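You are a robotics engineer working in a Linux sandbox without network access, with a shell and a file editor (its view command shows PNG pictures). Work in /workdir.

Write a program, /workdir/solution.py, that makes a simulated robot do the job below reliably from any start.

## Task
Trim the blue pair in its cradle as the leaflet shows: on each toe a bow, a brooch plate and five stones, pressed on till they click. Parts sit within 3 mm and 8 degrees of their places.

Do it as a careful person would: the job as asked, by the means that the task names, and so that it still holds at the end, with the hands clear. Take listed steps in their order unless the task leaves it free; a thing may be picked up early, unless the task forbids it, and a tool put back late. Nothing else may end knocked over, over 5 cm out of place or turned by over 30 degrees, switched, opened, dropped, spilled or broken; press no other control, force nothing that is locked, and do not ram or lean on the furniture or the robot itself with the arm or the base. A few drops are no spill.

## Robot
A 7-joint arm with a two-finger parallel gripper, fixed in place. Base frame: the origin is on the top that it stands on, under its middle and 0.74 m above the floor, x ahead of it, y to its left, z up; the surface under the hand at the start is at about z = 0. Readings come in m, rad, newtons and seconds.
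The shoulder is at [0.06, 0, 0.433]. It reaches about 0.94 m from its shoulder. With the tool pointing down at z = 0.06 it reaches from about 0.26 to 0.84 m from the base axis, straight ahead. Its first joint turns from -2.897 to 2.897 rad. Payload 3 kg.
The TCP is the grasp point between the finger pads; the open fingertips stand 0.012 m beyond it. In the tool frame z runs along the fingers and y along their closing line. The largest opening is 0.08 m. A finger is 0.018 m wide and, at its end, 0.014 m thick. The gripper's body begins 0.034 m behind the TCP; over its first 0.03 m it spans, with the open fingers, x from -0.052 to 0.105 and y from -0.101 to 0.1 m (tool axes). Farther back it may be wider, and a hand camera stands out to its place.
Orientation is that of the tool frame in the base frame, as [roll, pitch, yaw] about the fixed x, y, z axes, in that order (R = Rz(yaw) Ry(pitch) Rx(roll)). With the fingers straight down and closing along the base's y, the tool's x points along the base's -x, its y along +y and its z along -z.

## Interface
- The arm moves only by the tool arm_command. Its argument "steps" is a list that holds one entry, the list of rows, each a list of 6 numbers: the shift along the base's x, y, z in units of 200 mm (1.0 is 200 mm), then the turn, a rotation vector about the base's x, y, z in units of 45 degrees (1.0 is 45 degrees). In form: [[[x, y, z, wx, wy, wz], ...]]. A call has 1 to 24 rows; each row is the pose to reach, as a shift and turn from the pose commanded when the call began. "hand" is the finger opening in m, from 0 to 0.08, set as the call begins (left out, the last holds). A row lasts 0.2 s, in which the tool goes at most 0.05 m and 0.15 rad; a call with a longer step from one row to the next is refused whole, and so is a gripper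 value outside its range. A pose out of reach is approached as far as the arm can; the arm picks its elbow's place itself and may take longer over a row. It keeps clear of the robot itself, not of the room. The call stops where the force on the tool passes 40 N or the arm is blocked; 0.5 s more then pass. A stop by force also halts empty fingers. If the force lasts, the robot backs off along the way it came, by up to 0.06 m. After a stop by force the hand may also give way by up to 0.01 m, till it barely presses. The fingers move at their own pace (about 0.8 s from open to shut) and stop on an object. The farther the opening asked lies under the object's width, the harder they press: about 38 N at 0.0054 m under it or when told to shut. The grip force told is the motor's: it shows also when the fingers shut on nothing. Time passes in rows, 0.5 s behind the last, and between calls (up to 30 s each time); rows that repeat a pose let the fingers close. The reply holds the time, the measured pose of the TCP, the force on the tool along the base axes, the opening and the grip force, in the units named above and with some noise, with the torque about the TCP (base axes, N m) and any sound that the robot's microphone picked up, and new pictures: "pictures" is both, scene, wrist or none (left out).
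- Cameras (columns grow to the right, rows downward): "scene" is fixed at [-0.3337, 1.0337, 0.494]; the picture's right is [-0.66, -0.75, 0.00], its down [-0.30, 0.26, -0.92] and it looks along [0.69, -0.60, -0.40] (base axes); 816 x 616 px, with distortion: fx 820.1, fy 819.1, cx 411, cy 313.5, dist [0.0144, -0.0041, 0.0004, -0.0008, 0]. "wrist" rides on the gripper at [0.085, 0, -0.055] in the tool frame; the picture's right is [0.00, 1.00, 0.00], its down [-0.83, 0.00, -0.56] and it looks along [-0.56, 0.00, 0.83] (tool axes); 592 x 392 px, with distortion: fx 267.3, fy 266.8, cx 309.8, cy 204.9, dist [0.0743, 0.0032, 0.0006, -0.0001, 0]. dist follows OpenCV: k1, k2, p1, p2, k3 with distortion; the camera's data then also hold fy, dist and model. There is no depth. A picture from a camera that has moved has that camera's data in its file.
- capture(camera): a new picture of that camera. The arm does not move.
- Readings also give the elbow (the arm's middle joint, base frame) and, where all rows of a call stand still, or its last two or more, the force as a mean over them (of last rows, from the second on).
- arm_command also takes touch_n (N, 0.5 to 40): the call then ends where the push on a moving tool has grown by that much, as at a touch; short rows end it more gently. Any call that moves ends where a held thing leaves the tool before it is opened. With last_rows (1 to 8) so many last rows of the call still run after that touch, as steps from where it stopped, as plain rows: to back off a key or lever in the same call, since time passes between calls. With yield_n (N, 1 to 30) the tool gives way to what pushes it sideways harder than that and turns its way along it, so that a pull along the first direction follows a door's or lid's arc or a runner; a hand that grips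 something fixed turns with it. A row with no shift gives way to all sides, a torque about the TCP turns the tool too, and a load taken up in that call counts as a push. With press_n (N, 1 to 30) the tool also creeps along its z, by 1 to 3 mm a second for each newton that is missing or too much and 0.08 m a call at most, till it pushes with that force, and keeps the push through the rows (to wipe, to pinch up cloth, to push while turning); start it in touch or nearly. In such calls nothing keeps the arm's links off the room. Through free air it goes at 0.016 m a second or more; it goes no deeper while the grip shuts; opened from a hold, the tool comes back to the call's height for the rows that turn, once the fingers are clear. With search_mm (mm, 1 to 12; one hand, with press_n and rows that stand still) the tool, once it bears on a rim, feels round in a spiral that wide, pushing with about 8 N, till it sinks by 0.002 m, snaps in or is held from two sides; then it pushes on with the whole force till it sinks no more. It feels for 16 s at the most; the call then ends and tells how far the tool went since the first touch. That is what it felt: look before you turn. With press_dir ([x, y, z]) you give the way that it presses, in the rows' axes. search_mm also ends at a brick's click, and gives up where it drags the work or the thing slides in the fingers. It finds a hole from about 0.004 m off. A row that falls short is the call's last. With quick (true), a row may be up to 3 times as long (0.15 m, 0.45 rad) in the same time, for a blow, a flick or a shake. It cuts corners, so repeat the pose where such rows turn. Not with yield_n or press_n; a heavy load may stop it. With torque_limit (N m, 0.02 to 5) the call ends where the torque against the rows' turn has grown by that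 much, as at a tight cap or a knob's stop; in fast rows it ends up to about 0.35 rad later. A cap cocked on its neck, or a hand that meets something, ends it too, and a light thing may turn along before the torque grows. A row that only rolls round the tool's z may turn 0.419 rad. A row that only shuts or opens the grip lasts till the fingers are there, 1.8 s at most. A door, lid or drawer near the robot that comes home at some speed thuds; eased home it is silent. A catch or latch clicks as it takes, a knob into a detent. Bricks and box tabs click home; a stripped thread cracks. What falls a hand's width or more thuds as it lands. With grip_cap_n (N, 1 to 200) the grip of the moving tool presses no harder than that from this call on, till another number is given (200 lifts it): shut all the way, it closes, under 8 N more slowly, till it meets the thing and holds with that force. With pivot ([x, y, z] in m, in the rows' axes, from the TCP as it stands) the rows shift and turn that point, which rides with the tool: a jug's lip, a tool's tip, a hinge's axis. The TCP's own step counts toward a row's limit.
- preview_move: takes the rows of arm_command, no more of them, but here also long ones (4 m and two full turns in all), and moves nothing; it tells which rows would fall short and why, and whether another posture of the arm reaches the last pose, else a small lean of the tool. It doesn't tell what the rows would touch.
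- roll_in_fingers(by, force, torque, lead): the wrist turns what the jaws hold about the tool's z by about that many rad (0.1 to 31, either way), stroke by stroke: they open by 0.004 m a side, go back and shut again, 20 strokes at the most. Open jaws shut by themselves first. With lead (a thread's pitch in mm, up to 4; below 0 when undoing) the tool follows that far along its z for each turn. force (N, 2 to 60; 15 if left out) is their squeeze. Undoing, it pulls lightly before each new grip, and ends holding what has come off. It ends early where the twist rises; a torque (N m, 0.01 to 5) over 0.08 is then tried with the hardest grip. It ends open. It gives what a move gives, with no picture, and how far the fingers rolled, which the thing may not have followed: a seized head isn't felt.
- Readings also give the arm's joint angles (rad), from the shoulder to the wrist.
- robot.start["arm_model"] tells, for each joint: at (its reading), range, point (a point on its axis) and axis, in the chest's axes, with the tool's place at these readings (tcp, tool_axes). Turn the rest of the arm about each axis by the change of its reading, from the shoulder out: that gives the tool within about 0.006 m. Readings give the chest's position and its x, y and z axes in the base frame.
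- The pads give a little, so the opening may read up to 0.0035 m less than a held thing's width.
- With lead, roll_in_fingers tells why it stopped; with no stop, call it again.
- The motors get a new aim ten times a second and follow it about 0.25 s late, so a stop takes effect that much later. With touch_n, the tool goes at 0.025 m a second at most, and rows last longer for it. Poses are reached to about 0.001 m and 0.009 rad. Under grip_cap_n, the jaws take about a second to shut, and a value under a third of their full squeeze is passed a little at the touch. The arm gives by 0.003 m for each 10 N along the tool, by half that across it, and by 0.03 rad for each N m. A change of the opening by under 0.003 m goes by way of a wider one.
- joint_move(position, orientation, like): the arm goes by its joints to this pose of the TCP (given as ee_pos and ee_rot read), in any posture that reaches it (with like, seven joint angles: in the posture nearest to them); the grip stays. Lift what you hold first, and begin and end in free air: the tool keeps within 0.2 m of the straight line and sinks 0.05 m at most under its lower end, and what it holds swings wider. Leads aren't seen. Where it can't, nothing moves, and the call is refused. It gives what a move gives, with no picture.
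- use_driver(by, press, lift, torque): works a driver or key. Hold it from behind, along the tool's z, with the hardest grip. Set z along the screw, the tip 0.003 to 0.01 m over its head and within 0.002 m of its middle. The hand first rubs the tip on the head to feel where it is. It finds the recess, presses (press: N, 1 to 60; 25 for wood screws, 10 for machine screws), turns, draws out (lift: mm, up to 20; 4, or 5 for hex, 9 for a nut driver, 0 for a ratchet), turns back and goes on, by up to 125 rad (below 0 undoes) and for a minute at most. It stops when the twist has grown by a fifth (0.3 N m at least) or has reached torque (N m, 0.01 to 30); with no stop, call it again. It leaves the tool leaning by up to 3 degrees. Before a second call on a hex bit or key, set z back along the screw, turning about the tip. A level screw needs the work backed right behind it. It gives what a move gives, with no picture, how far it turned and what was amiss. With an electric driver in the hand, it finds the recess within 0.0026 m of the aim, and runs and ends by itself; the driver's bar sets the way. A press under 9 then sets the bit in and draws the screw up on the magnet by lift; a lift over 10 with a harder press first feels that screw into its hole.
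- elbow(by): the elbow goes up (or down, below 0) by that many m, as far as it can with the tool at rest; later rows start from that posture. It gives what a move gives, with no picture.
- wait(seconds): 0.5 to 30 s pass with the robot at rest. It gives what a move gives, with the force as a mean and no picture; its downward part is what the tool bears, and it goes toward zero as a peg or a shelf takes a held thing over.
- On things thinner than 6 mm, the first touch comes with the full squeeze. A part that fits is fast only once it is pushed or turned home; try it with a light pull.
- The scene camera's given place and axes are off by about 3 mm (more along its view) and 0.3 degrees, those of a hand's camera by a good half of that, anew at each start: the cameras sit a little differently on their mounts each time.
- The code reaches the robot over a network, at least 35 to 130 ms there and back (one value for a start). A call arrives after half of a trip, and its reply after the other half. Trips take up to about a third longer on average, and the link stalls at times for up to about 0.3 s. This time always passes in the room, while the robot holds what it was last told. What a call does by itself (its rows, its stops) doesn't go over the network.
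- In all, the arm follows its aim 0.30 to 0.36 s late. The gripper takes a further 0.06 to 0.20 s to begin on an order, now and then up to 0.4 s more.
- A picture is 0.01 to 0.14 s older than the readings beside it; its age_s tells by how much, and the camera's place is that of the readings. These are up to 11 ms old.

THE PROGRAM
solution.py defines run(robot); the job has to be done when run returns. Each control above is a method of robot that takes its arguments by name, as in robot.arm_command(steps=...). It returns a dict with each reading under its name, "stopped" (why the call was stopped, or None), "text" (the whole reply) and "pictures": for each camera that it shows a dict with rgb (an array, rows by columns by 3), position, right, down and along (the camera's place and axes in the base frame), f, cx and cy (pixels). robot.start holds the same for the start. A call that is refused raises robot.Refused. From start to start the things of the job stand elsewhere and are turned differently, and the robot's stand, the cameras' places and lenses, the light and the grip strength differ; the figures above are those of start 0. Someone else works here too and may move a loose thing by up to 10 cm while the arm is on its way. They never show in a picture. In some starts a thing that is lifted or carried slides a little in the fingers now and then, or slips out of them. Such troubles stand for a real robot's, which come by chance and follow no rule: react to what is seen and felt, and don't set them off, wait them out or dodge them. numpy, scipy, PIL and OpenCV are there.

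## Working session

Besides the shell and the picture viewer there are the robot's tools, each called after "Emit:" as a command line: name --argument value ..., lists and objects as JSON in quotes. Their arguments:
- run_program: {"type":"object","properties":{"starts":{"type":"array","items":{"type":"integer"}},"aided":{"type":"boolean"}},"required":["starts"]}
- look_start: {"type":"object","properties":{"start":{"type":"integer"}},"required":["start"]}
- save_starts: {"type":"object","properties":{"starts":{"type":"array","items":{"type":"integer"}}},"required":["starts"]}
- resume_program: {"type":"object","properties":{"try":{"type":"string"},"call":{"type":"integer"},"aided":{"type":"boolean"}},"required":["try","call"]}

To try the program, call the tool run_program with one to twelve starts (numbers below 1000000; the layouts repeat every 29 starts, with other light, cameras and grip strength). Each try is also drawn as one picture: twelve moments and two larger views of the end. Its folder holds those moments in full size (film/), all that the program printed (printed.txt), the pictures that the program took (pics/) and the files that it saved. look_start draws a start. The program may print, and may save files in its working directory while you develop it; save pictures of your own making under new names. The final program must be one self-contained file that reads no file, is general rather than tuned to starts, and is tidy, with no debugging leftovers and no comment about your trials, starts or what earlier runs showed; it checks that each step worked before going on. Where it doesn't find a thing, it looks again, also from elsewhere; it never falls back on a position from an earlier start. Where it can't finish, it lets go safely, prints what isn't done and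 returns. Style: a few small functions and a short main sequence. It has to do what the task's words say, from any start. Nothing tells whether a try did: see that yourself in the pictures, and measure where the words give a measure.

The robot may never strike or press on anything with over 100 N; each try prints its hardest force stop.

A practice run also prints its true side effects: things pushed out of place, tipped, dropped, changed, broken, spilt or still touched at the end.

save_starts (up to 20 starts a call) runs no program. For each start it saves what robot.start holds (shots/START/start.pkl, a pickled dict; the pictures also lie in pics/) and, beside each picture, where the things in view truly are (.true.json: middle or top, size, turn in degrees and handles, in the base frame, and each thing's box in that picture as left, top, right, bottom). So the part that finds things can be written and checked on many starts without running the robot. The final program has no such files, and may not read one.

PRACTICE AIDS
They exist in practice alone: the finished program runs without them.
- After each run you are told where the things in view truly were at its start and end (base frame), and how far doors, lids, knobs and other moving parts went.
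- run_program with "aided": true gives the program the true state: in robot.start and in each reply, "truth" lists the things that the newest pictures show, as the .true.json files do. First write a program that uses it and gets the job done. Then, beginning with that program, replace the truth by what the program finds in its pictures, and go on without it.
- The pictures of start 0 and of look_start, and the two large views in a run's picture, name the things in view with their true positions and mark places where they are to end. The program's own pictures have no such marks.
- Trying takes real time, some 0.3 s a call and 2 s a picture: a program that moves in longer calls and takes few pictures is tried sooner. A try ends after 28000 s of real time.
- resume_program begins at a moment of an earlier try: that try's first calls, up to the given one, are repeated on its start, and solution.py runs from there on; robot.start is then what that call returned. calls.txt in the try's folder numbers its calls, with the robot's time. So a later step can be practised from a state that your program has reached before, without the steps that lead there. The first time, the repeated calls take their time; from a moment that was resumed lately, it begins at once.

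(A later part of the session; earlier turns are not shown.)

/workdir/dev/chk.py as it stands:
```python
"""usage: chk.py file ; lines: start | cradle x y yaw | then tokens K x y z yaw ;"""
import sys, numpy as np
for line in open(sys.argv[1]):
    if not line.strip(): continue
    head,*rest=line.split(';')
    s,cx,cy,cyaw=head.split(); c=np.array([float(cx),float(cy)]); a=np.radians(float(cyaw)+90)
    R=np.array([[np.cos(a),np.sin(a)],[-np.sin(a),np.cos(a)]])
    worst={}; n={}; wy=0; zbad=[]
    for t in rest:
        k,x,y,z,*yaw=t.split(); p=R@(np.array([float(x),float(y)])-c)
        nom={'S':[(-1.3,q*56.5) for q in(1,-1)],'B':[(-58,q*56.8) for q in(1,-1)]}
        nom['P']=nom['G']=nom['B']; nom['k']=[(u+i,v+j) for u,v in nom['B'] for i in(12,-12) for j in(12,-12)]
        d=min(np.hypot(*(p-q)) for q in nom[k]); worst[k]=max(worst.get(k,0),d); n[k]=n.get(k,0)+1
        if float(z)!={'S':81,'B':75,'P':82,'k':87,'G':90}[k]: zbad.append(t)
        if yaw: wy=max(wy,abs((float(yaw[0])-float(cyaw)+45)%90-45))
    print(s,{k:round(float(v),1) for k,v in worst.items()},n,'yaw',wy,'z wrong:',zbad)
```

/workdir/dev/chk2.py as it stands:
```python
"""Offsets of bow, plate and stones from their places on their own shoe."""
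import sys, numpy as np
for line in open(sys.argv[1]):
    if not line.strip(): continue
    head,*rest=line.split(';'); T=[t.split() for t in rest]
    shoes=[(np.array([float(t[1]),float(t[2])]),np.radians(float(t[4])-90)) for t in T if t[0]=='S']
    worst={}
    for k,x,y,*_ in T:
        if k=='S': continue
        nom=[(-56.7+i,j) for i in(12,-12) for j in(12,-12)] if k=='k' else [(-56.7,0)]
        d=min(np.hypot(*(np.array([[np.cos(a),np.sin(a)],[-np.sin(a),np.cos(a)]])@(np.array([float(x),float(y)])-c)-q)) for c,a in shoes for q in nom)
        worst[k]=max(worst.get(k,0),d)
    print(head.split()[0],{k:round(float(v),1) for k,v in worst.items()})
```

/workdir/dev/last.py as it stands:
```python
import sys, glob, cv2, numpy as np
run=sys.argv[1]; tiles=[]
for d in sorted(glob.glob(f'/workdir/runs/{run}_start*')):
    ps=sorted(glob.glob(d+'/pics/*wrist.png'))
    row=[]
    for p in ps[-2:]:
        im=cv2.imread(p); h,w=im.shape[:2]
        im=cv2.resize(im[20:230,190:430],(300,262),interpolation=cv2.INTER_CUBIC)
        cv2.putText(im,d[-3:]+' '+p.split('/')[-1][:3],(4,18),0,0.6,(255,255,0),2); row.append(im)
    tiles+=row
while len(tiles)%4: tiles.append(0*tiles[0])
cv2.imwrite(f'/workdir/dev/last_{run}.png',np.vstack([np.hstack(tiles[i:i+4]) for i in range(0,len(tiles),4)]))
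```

```bash
cd /workdir && cat > dev/t056.txt <<'EOF'
466 513 -36 49;S 550 6 81 -131;S 477 -79 81 -131;B 519 -116 75 -131;P 520 -116 82 -41;B 593 -30 75 -132;P 593 -30 82 137;k 592 -13 87;k 521 -133 87;k 536 -115 87;k 610 -29 87;G 520 -116 90;k 503 -117 87;k 518 -99 87;k 576 -30 87;k 594 -47 87
467 395 -1 -171;S 340 -7 81 9;S 450 10 81 9;B 442 66 75 -170;P 331 49 82 -81;B 331 48 75 -170;P 441 66 82 -84;k 452 79 87;k 321 35 87;k 345 39 87;k 341 62 87;G 441 66 90;k 428 77 87;k 430 53 87;k 318 59 87;k 454 55 87
468 202 -372 -82;S 208 -427 81 98;S 194 -317 81 97;B 138 -324 75 98;P 137 -323 82 -172;B 153 -436 75 98;P 153 -436 82 -171;k 127 -337 87;k 147 -310 87;k 151 -334 87;k 143 -449 87;G 138 -324 90;k 139 -426 87;k 166 -445 87;k 162 -422 87;k 124 -313 87
469 375 270 -90;S 373 214 81 90;S 373 326 81 89;B 316 327 75 -89;P 317 214 82 180;B 317 213 75 -90;P 317 327 82 -177;k 305 226 87;k 329 225 87;k 305 315 87;G 317 213 90;k 305 202 87;k 329 316 87;k 304 339 87;k 328 340 87;G 316 327 90
470 421 -110 -135;S 381 -148 81 45;S 459 -68 81 45;B 419 -27 75 -135;P 340 -108 82 -45;B 340 -109 75 -135;P 419 -28 82 -48;k 323 -108 87;k 357 -108 87;k 436 -28 87;G 341 -108 90;k 420 -11 87;k 418 -45 87;k 340 -91 87;k 402 -27 87;G 419 -28 90
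471 375 220 -90;S 373 165 81 91;S 372 276 81 89;B 316 277 75 -91;P 317 164 82 -180;B 317 164 75 -90;P 316 277 82 178;k 327 265 87;k 328 289 87;k 304 290 87;k 305 152 87;G 317 164 90;k 305 176 87;k 329 176 87;k 303 266 87;G 316 277 90
472 413 186 179;S 357 188 81 -1;S 469 186 81 -2;B 471 243 75 179;P 357 245 82 -90;B 358 244 75 179;P 471 243 82 -91;k 369 233 87;k 484 255 87;k 459 232 87;k 483 231 87;G 471 243 90;k 460 256 87;k 369 257 87;k 345 257 87;k 345 233 87
473 375 270 -90;S 374 214 81 91;S 374 327 81 90;B 318 327 75 -89;P 318 213 82 1;B 318 213 75 -89;P 318 326 82 1;k 306 338 87;k 330 338 87;k 306 201 87;k 330 314 87;G 318 213 90;k 306 314 87;k 330 225 87;k 306 225 87;G 318 327 90
474 375 220 -90;S 374 163 81 90;S 374 276 81 90;B 317 276 75 -89;P 318 162 82 0;B 317 163 75 -89;P 317 276 82 0;k 306 150 87;k 329 264 87;k 305 288 87;G 317 276 90;k 305 264 87;k 330 175 87;k 306 174 87;k 329 288 87;G 317 163 90
475 375 220 -90;S 374 163 81 91;S 372 276 81 90;B 316 277 75 -90;P 317 162 82 -180;B 317 163 75 -90;P 316 277 82 -179;k 328 265 87;k 305 174 87;k 304 265 87;G 318 163 90;k 306 150 87;k 327 289 87;k 303 289 87;k 329 174 87;G 316 277 90
EOF
python3 dev/chk.py dev/t056.txt; python3 dev/chk2.py dev/t056.txt; python3 dev/last.py 056; ls runs/056_start467; grep -n -i "force\|stopped" runs/056_start467/calls.txt | cut -c1-260 | head -20; head -5 runs/056_start467/calls.txt | cut -c1-300
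```

```text
466 {'S': 1.1, 'B': 1.6, 'P': 1.6, 'k': 2.6, 'G': 1.0} {'S': 2, 'B': 2, 'P': 2, 'k': 8, 'G': 1} yaw 2.0 z wrong: []
467 {'S': 1.9, 'B': 1.3, 'P': 2.0, 'k': 2.6, 'G': 1.3} {'S': 2, 'B': 2, 'P': 2, 'k': 8, 'G': 1} yaw 3.0 z wrong: []
468 {'S': 1.4, 'B': 1.4, 'P': 0.9, 'k': 1.5, 'G': 1.4} {'S': 2, 'B': 2, 'P': 2, 'k': 8, 'G': 1} yaw 1.0 z wrong: []
469 {'S': 0.9, 'B': 1.0, 'P': 0.8, 'k': 1.6, 'G': 1.0} {'S': 2, 'B': 2, 'P': 2, 'k': 7, 'G': 2} yaw 3.0 z wrong: []
470 {'S': 1.5, 'B': 2.2, 'P': 1.4, 'k': 2.3, 'G': 1.6} {'S': 2, 'B': 2, 'P': 2, 'k': 7, 'G': 2} yaw 3.0 z wrong: []
471 {'S': 1.8, 'B': 1.0, 'P': 1.0, 'k': 2.3, 'G': 1.0} {'S': 2, 'B': 2, 'P': 2, 'k': 7, 'G': 2} yaw 2.0 z wrong: []
472 {'S': 0.6, 'B': 1.3, 'P': 0.2, 'k': 1.3, 'G': 0.2} {'S': 2, 'B': 2, 'P': 2, 'k': 8, 'G': 1} yaw 1.0 z wrong: []
473 {'S': 0.6, 'B': 1.0, 'P': 1.3, 'k': 1.3, 'G': 1.0} {'S': 2, 'B': 2, 'P': 2, 'k': 7, 'G': 2} yaw 1.0 z wrong: []
474 {'S': 0.6, 'B': 0.8, 'P': 1.6, 'k': 1.6, 'G': 0.8} {'S': 2, 'B': 2, 'P': 2, 'k': 7, 'G': 2} yaw 1.0 z wrong: []
475 {'S': 1.8, 'B': 1.0, 'P': 1.2, 'k': 2.0, 'G': 1.0} {'S': 2, 'B': 2, 'P': 2, 'k': 7, 'G': 2} yaw 1.0 z wrong: []
466 {'B': 1.2, 'P': 1.2, 'k': 2.4, 'G': 0.3}
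467 {'B': 1.0, 'P': 0.1, 'k': 1.4, 'G': 0.1}
468 {'B': 1.6, 'P': 1.6, 'k': 1.5, 'G': 0.3}
469 {'B': 1.2, 'P': 0.7, 'k': 1.5, 'G': 1.2}
470 {'B': 1.4, 'P': 0.9, 'k': 1.1, 'G': 0.1}
471 {'B': 0.7, 'P': 0.7, 'k': 0.9, 'G': 0.7}
472 {'B': 0.7, 'P': 1.0, 'k': 1.3, 'G': 0.3}
473 {'B': 0.7, 'P': 1.2, 'k': 1.2, 'G': 0.7}
474 {'B': 0.3, 'P': 1.2, 'k': 1.2, 'G': 0.3}
475 {'B': 1.2, 'P': 1.2, 'k': 1.2, 'G': 1.2}
calls.txt
film
film.png
pics
printed.txt
solution.py
1 0.2 s preview_move
2 0.3 s preview_move
3 3.5 s arm_command
4 3.8 s preview_move
5 3.9 s preview_move
```

View /workdir/dev/last_056.png

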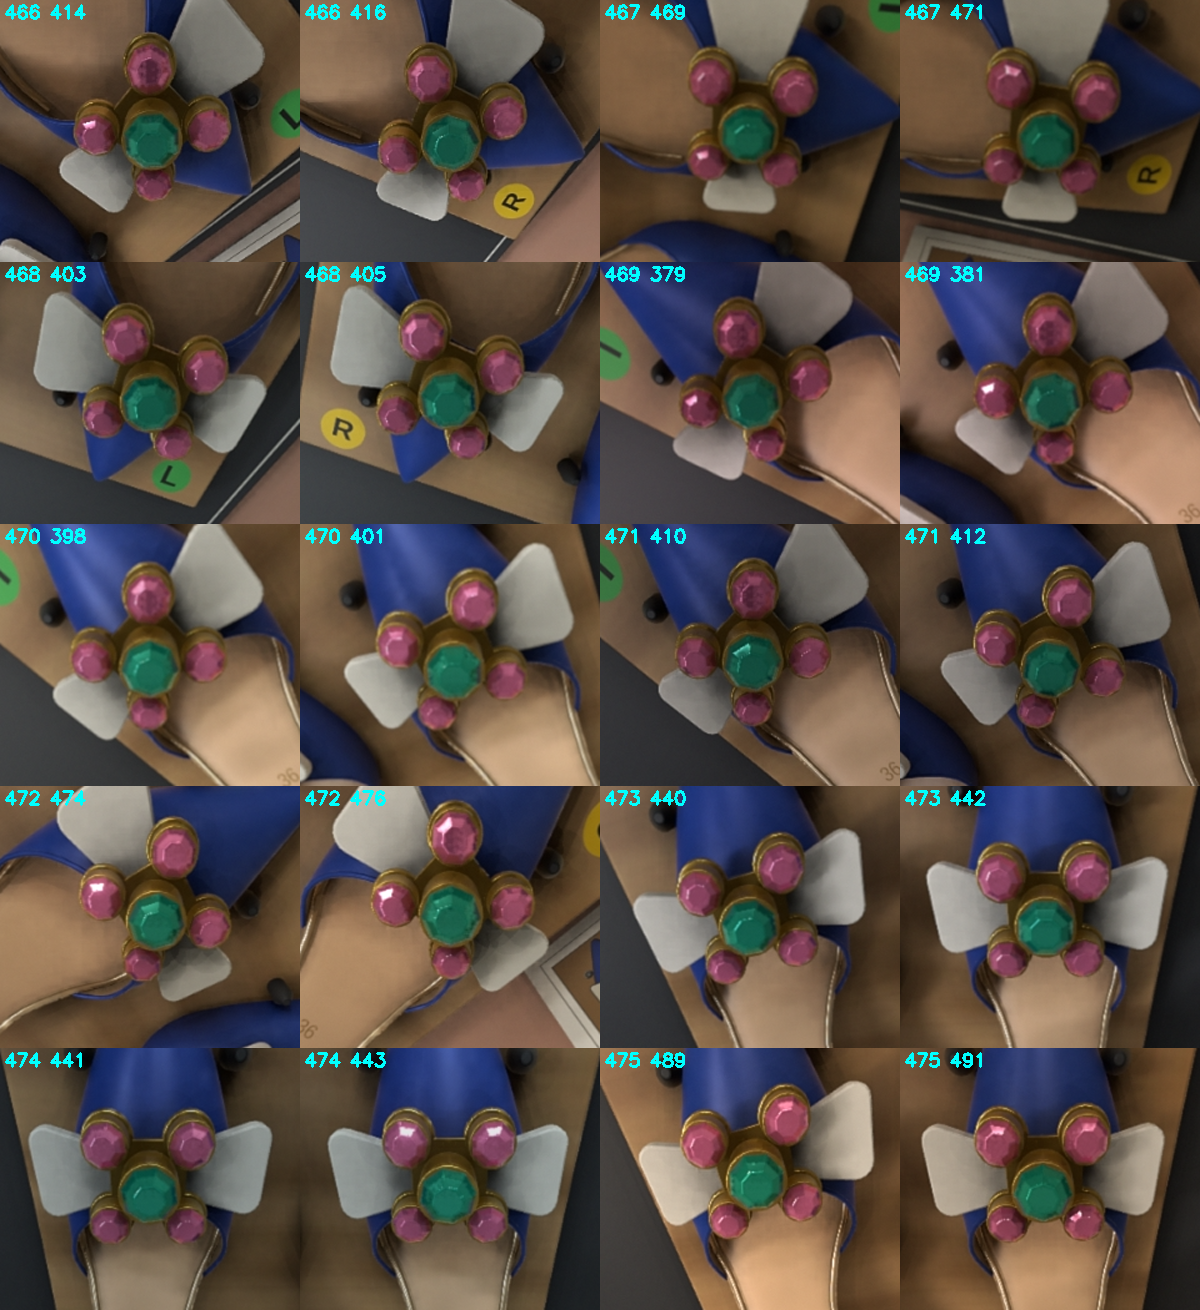

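View /workdir/runs/056_start467/film.png

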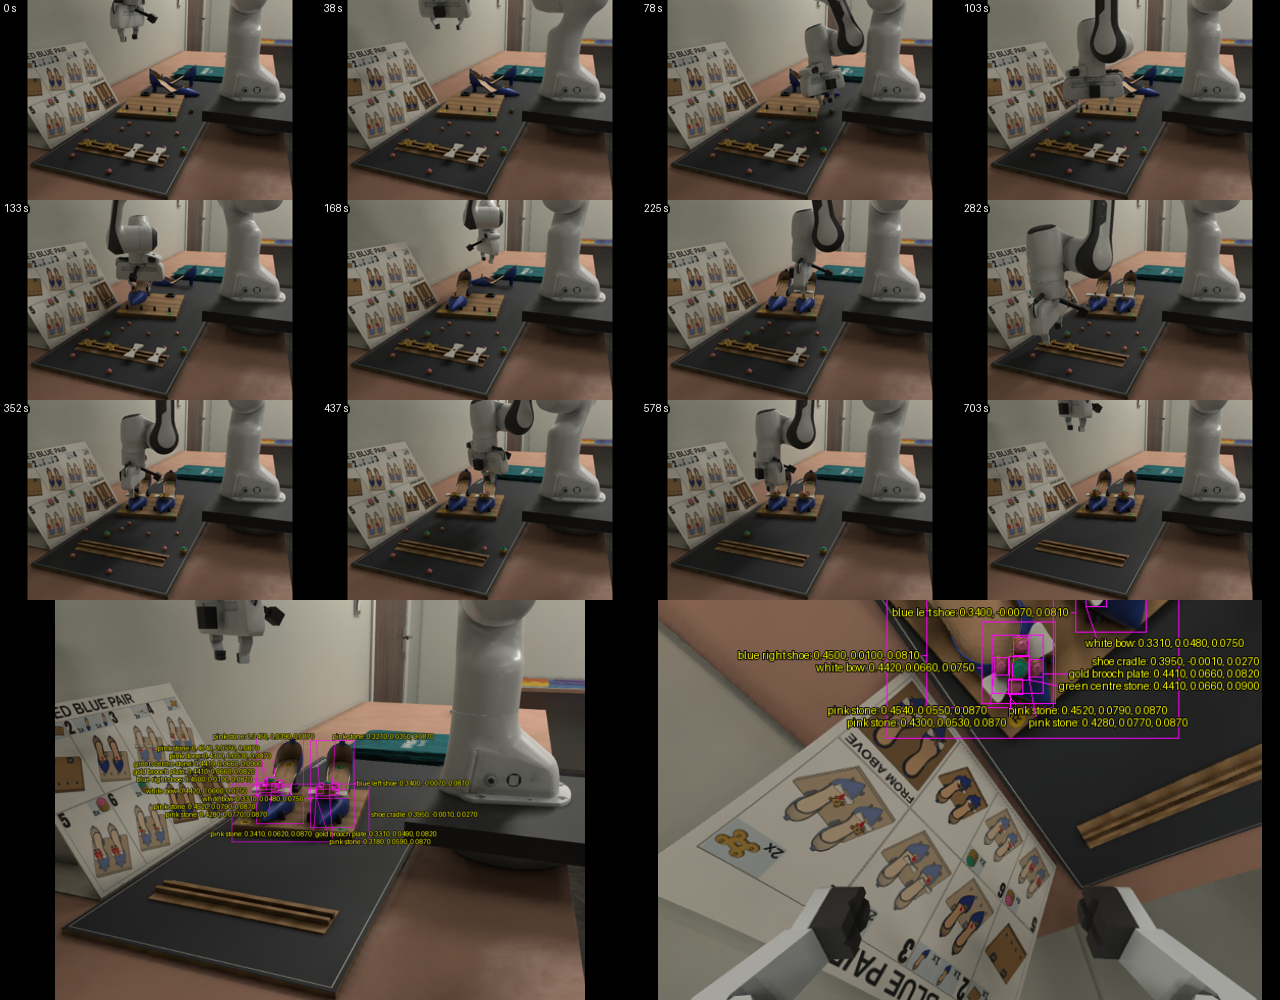

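```bash
cd /workdir && awk '{print $4,$5,$6,$7,$8,$9}' runs/056_start467/calls.txt | sort | uniq -c; awk 'NF>4' runs/056_start46[67]/calls.txt | head; cat runs/056_start467/printed.txt; cmp solution.py runs/056_start467/solution.py && echo same; ls runs/056_start467/pics | wc -l; ls runs/056_start467/pics | head -4; cat runs/056_start467/pics/$(ls runs/056_start467/pics | grep json | sed -n 10p) | head -c 700; echo; grep -n "stopped" solution.py; grep -n -i "trial\|start 0\|earlier run\|debug\|todo" solution.py
```

```text
    280 arm_command     
      2 elbow     
      4 joint_move     
    141 preview_move     
Both shoes are trimmed.
same
226
000_scene.json
000_scene.png
000_wrist.json
000_wrist.png
{"position": [0.2938, 0.0224, 0.5985], "right": [-0.0052, 1.0, 0.0048], "down": [0.9364, 0.0032, 0.3511], "along": [0.3511, 0.0064, -0.9364], "f": 267.3, "cx": 309.8, "cy": 204.9, "fy": 266.8, "dist": [0.0743, 0.0032, 0.0006, -0.0001, 0], "model": "radial", "age_s": 0.025}
708:            ended = bool(self.reply['stopped']) or 'out of reach' in self.reply['text']
717:            raise Setback(f"the arm was stopped: {self.reply['stopped'] or 'out of reach'}")
334:        trial, mount = place @ pose(*change[:6]), pose(*change[6:])
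338:            misses.append(((view.project(apply(trial, points)) - pixels) * normals).sum(1))
```

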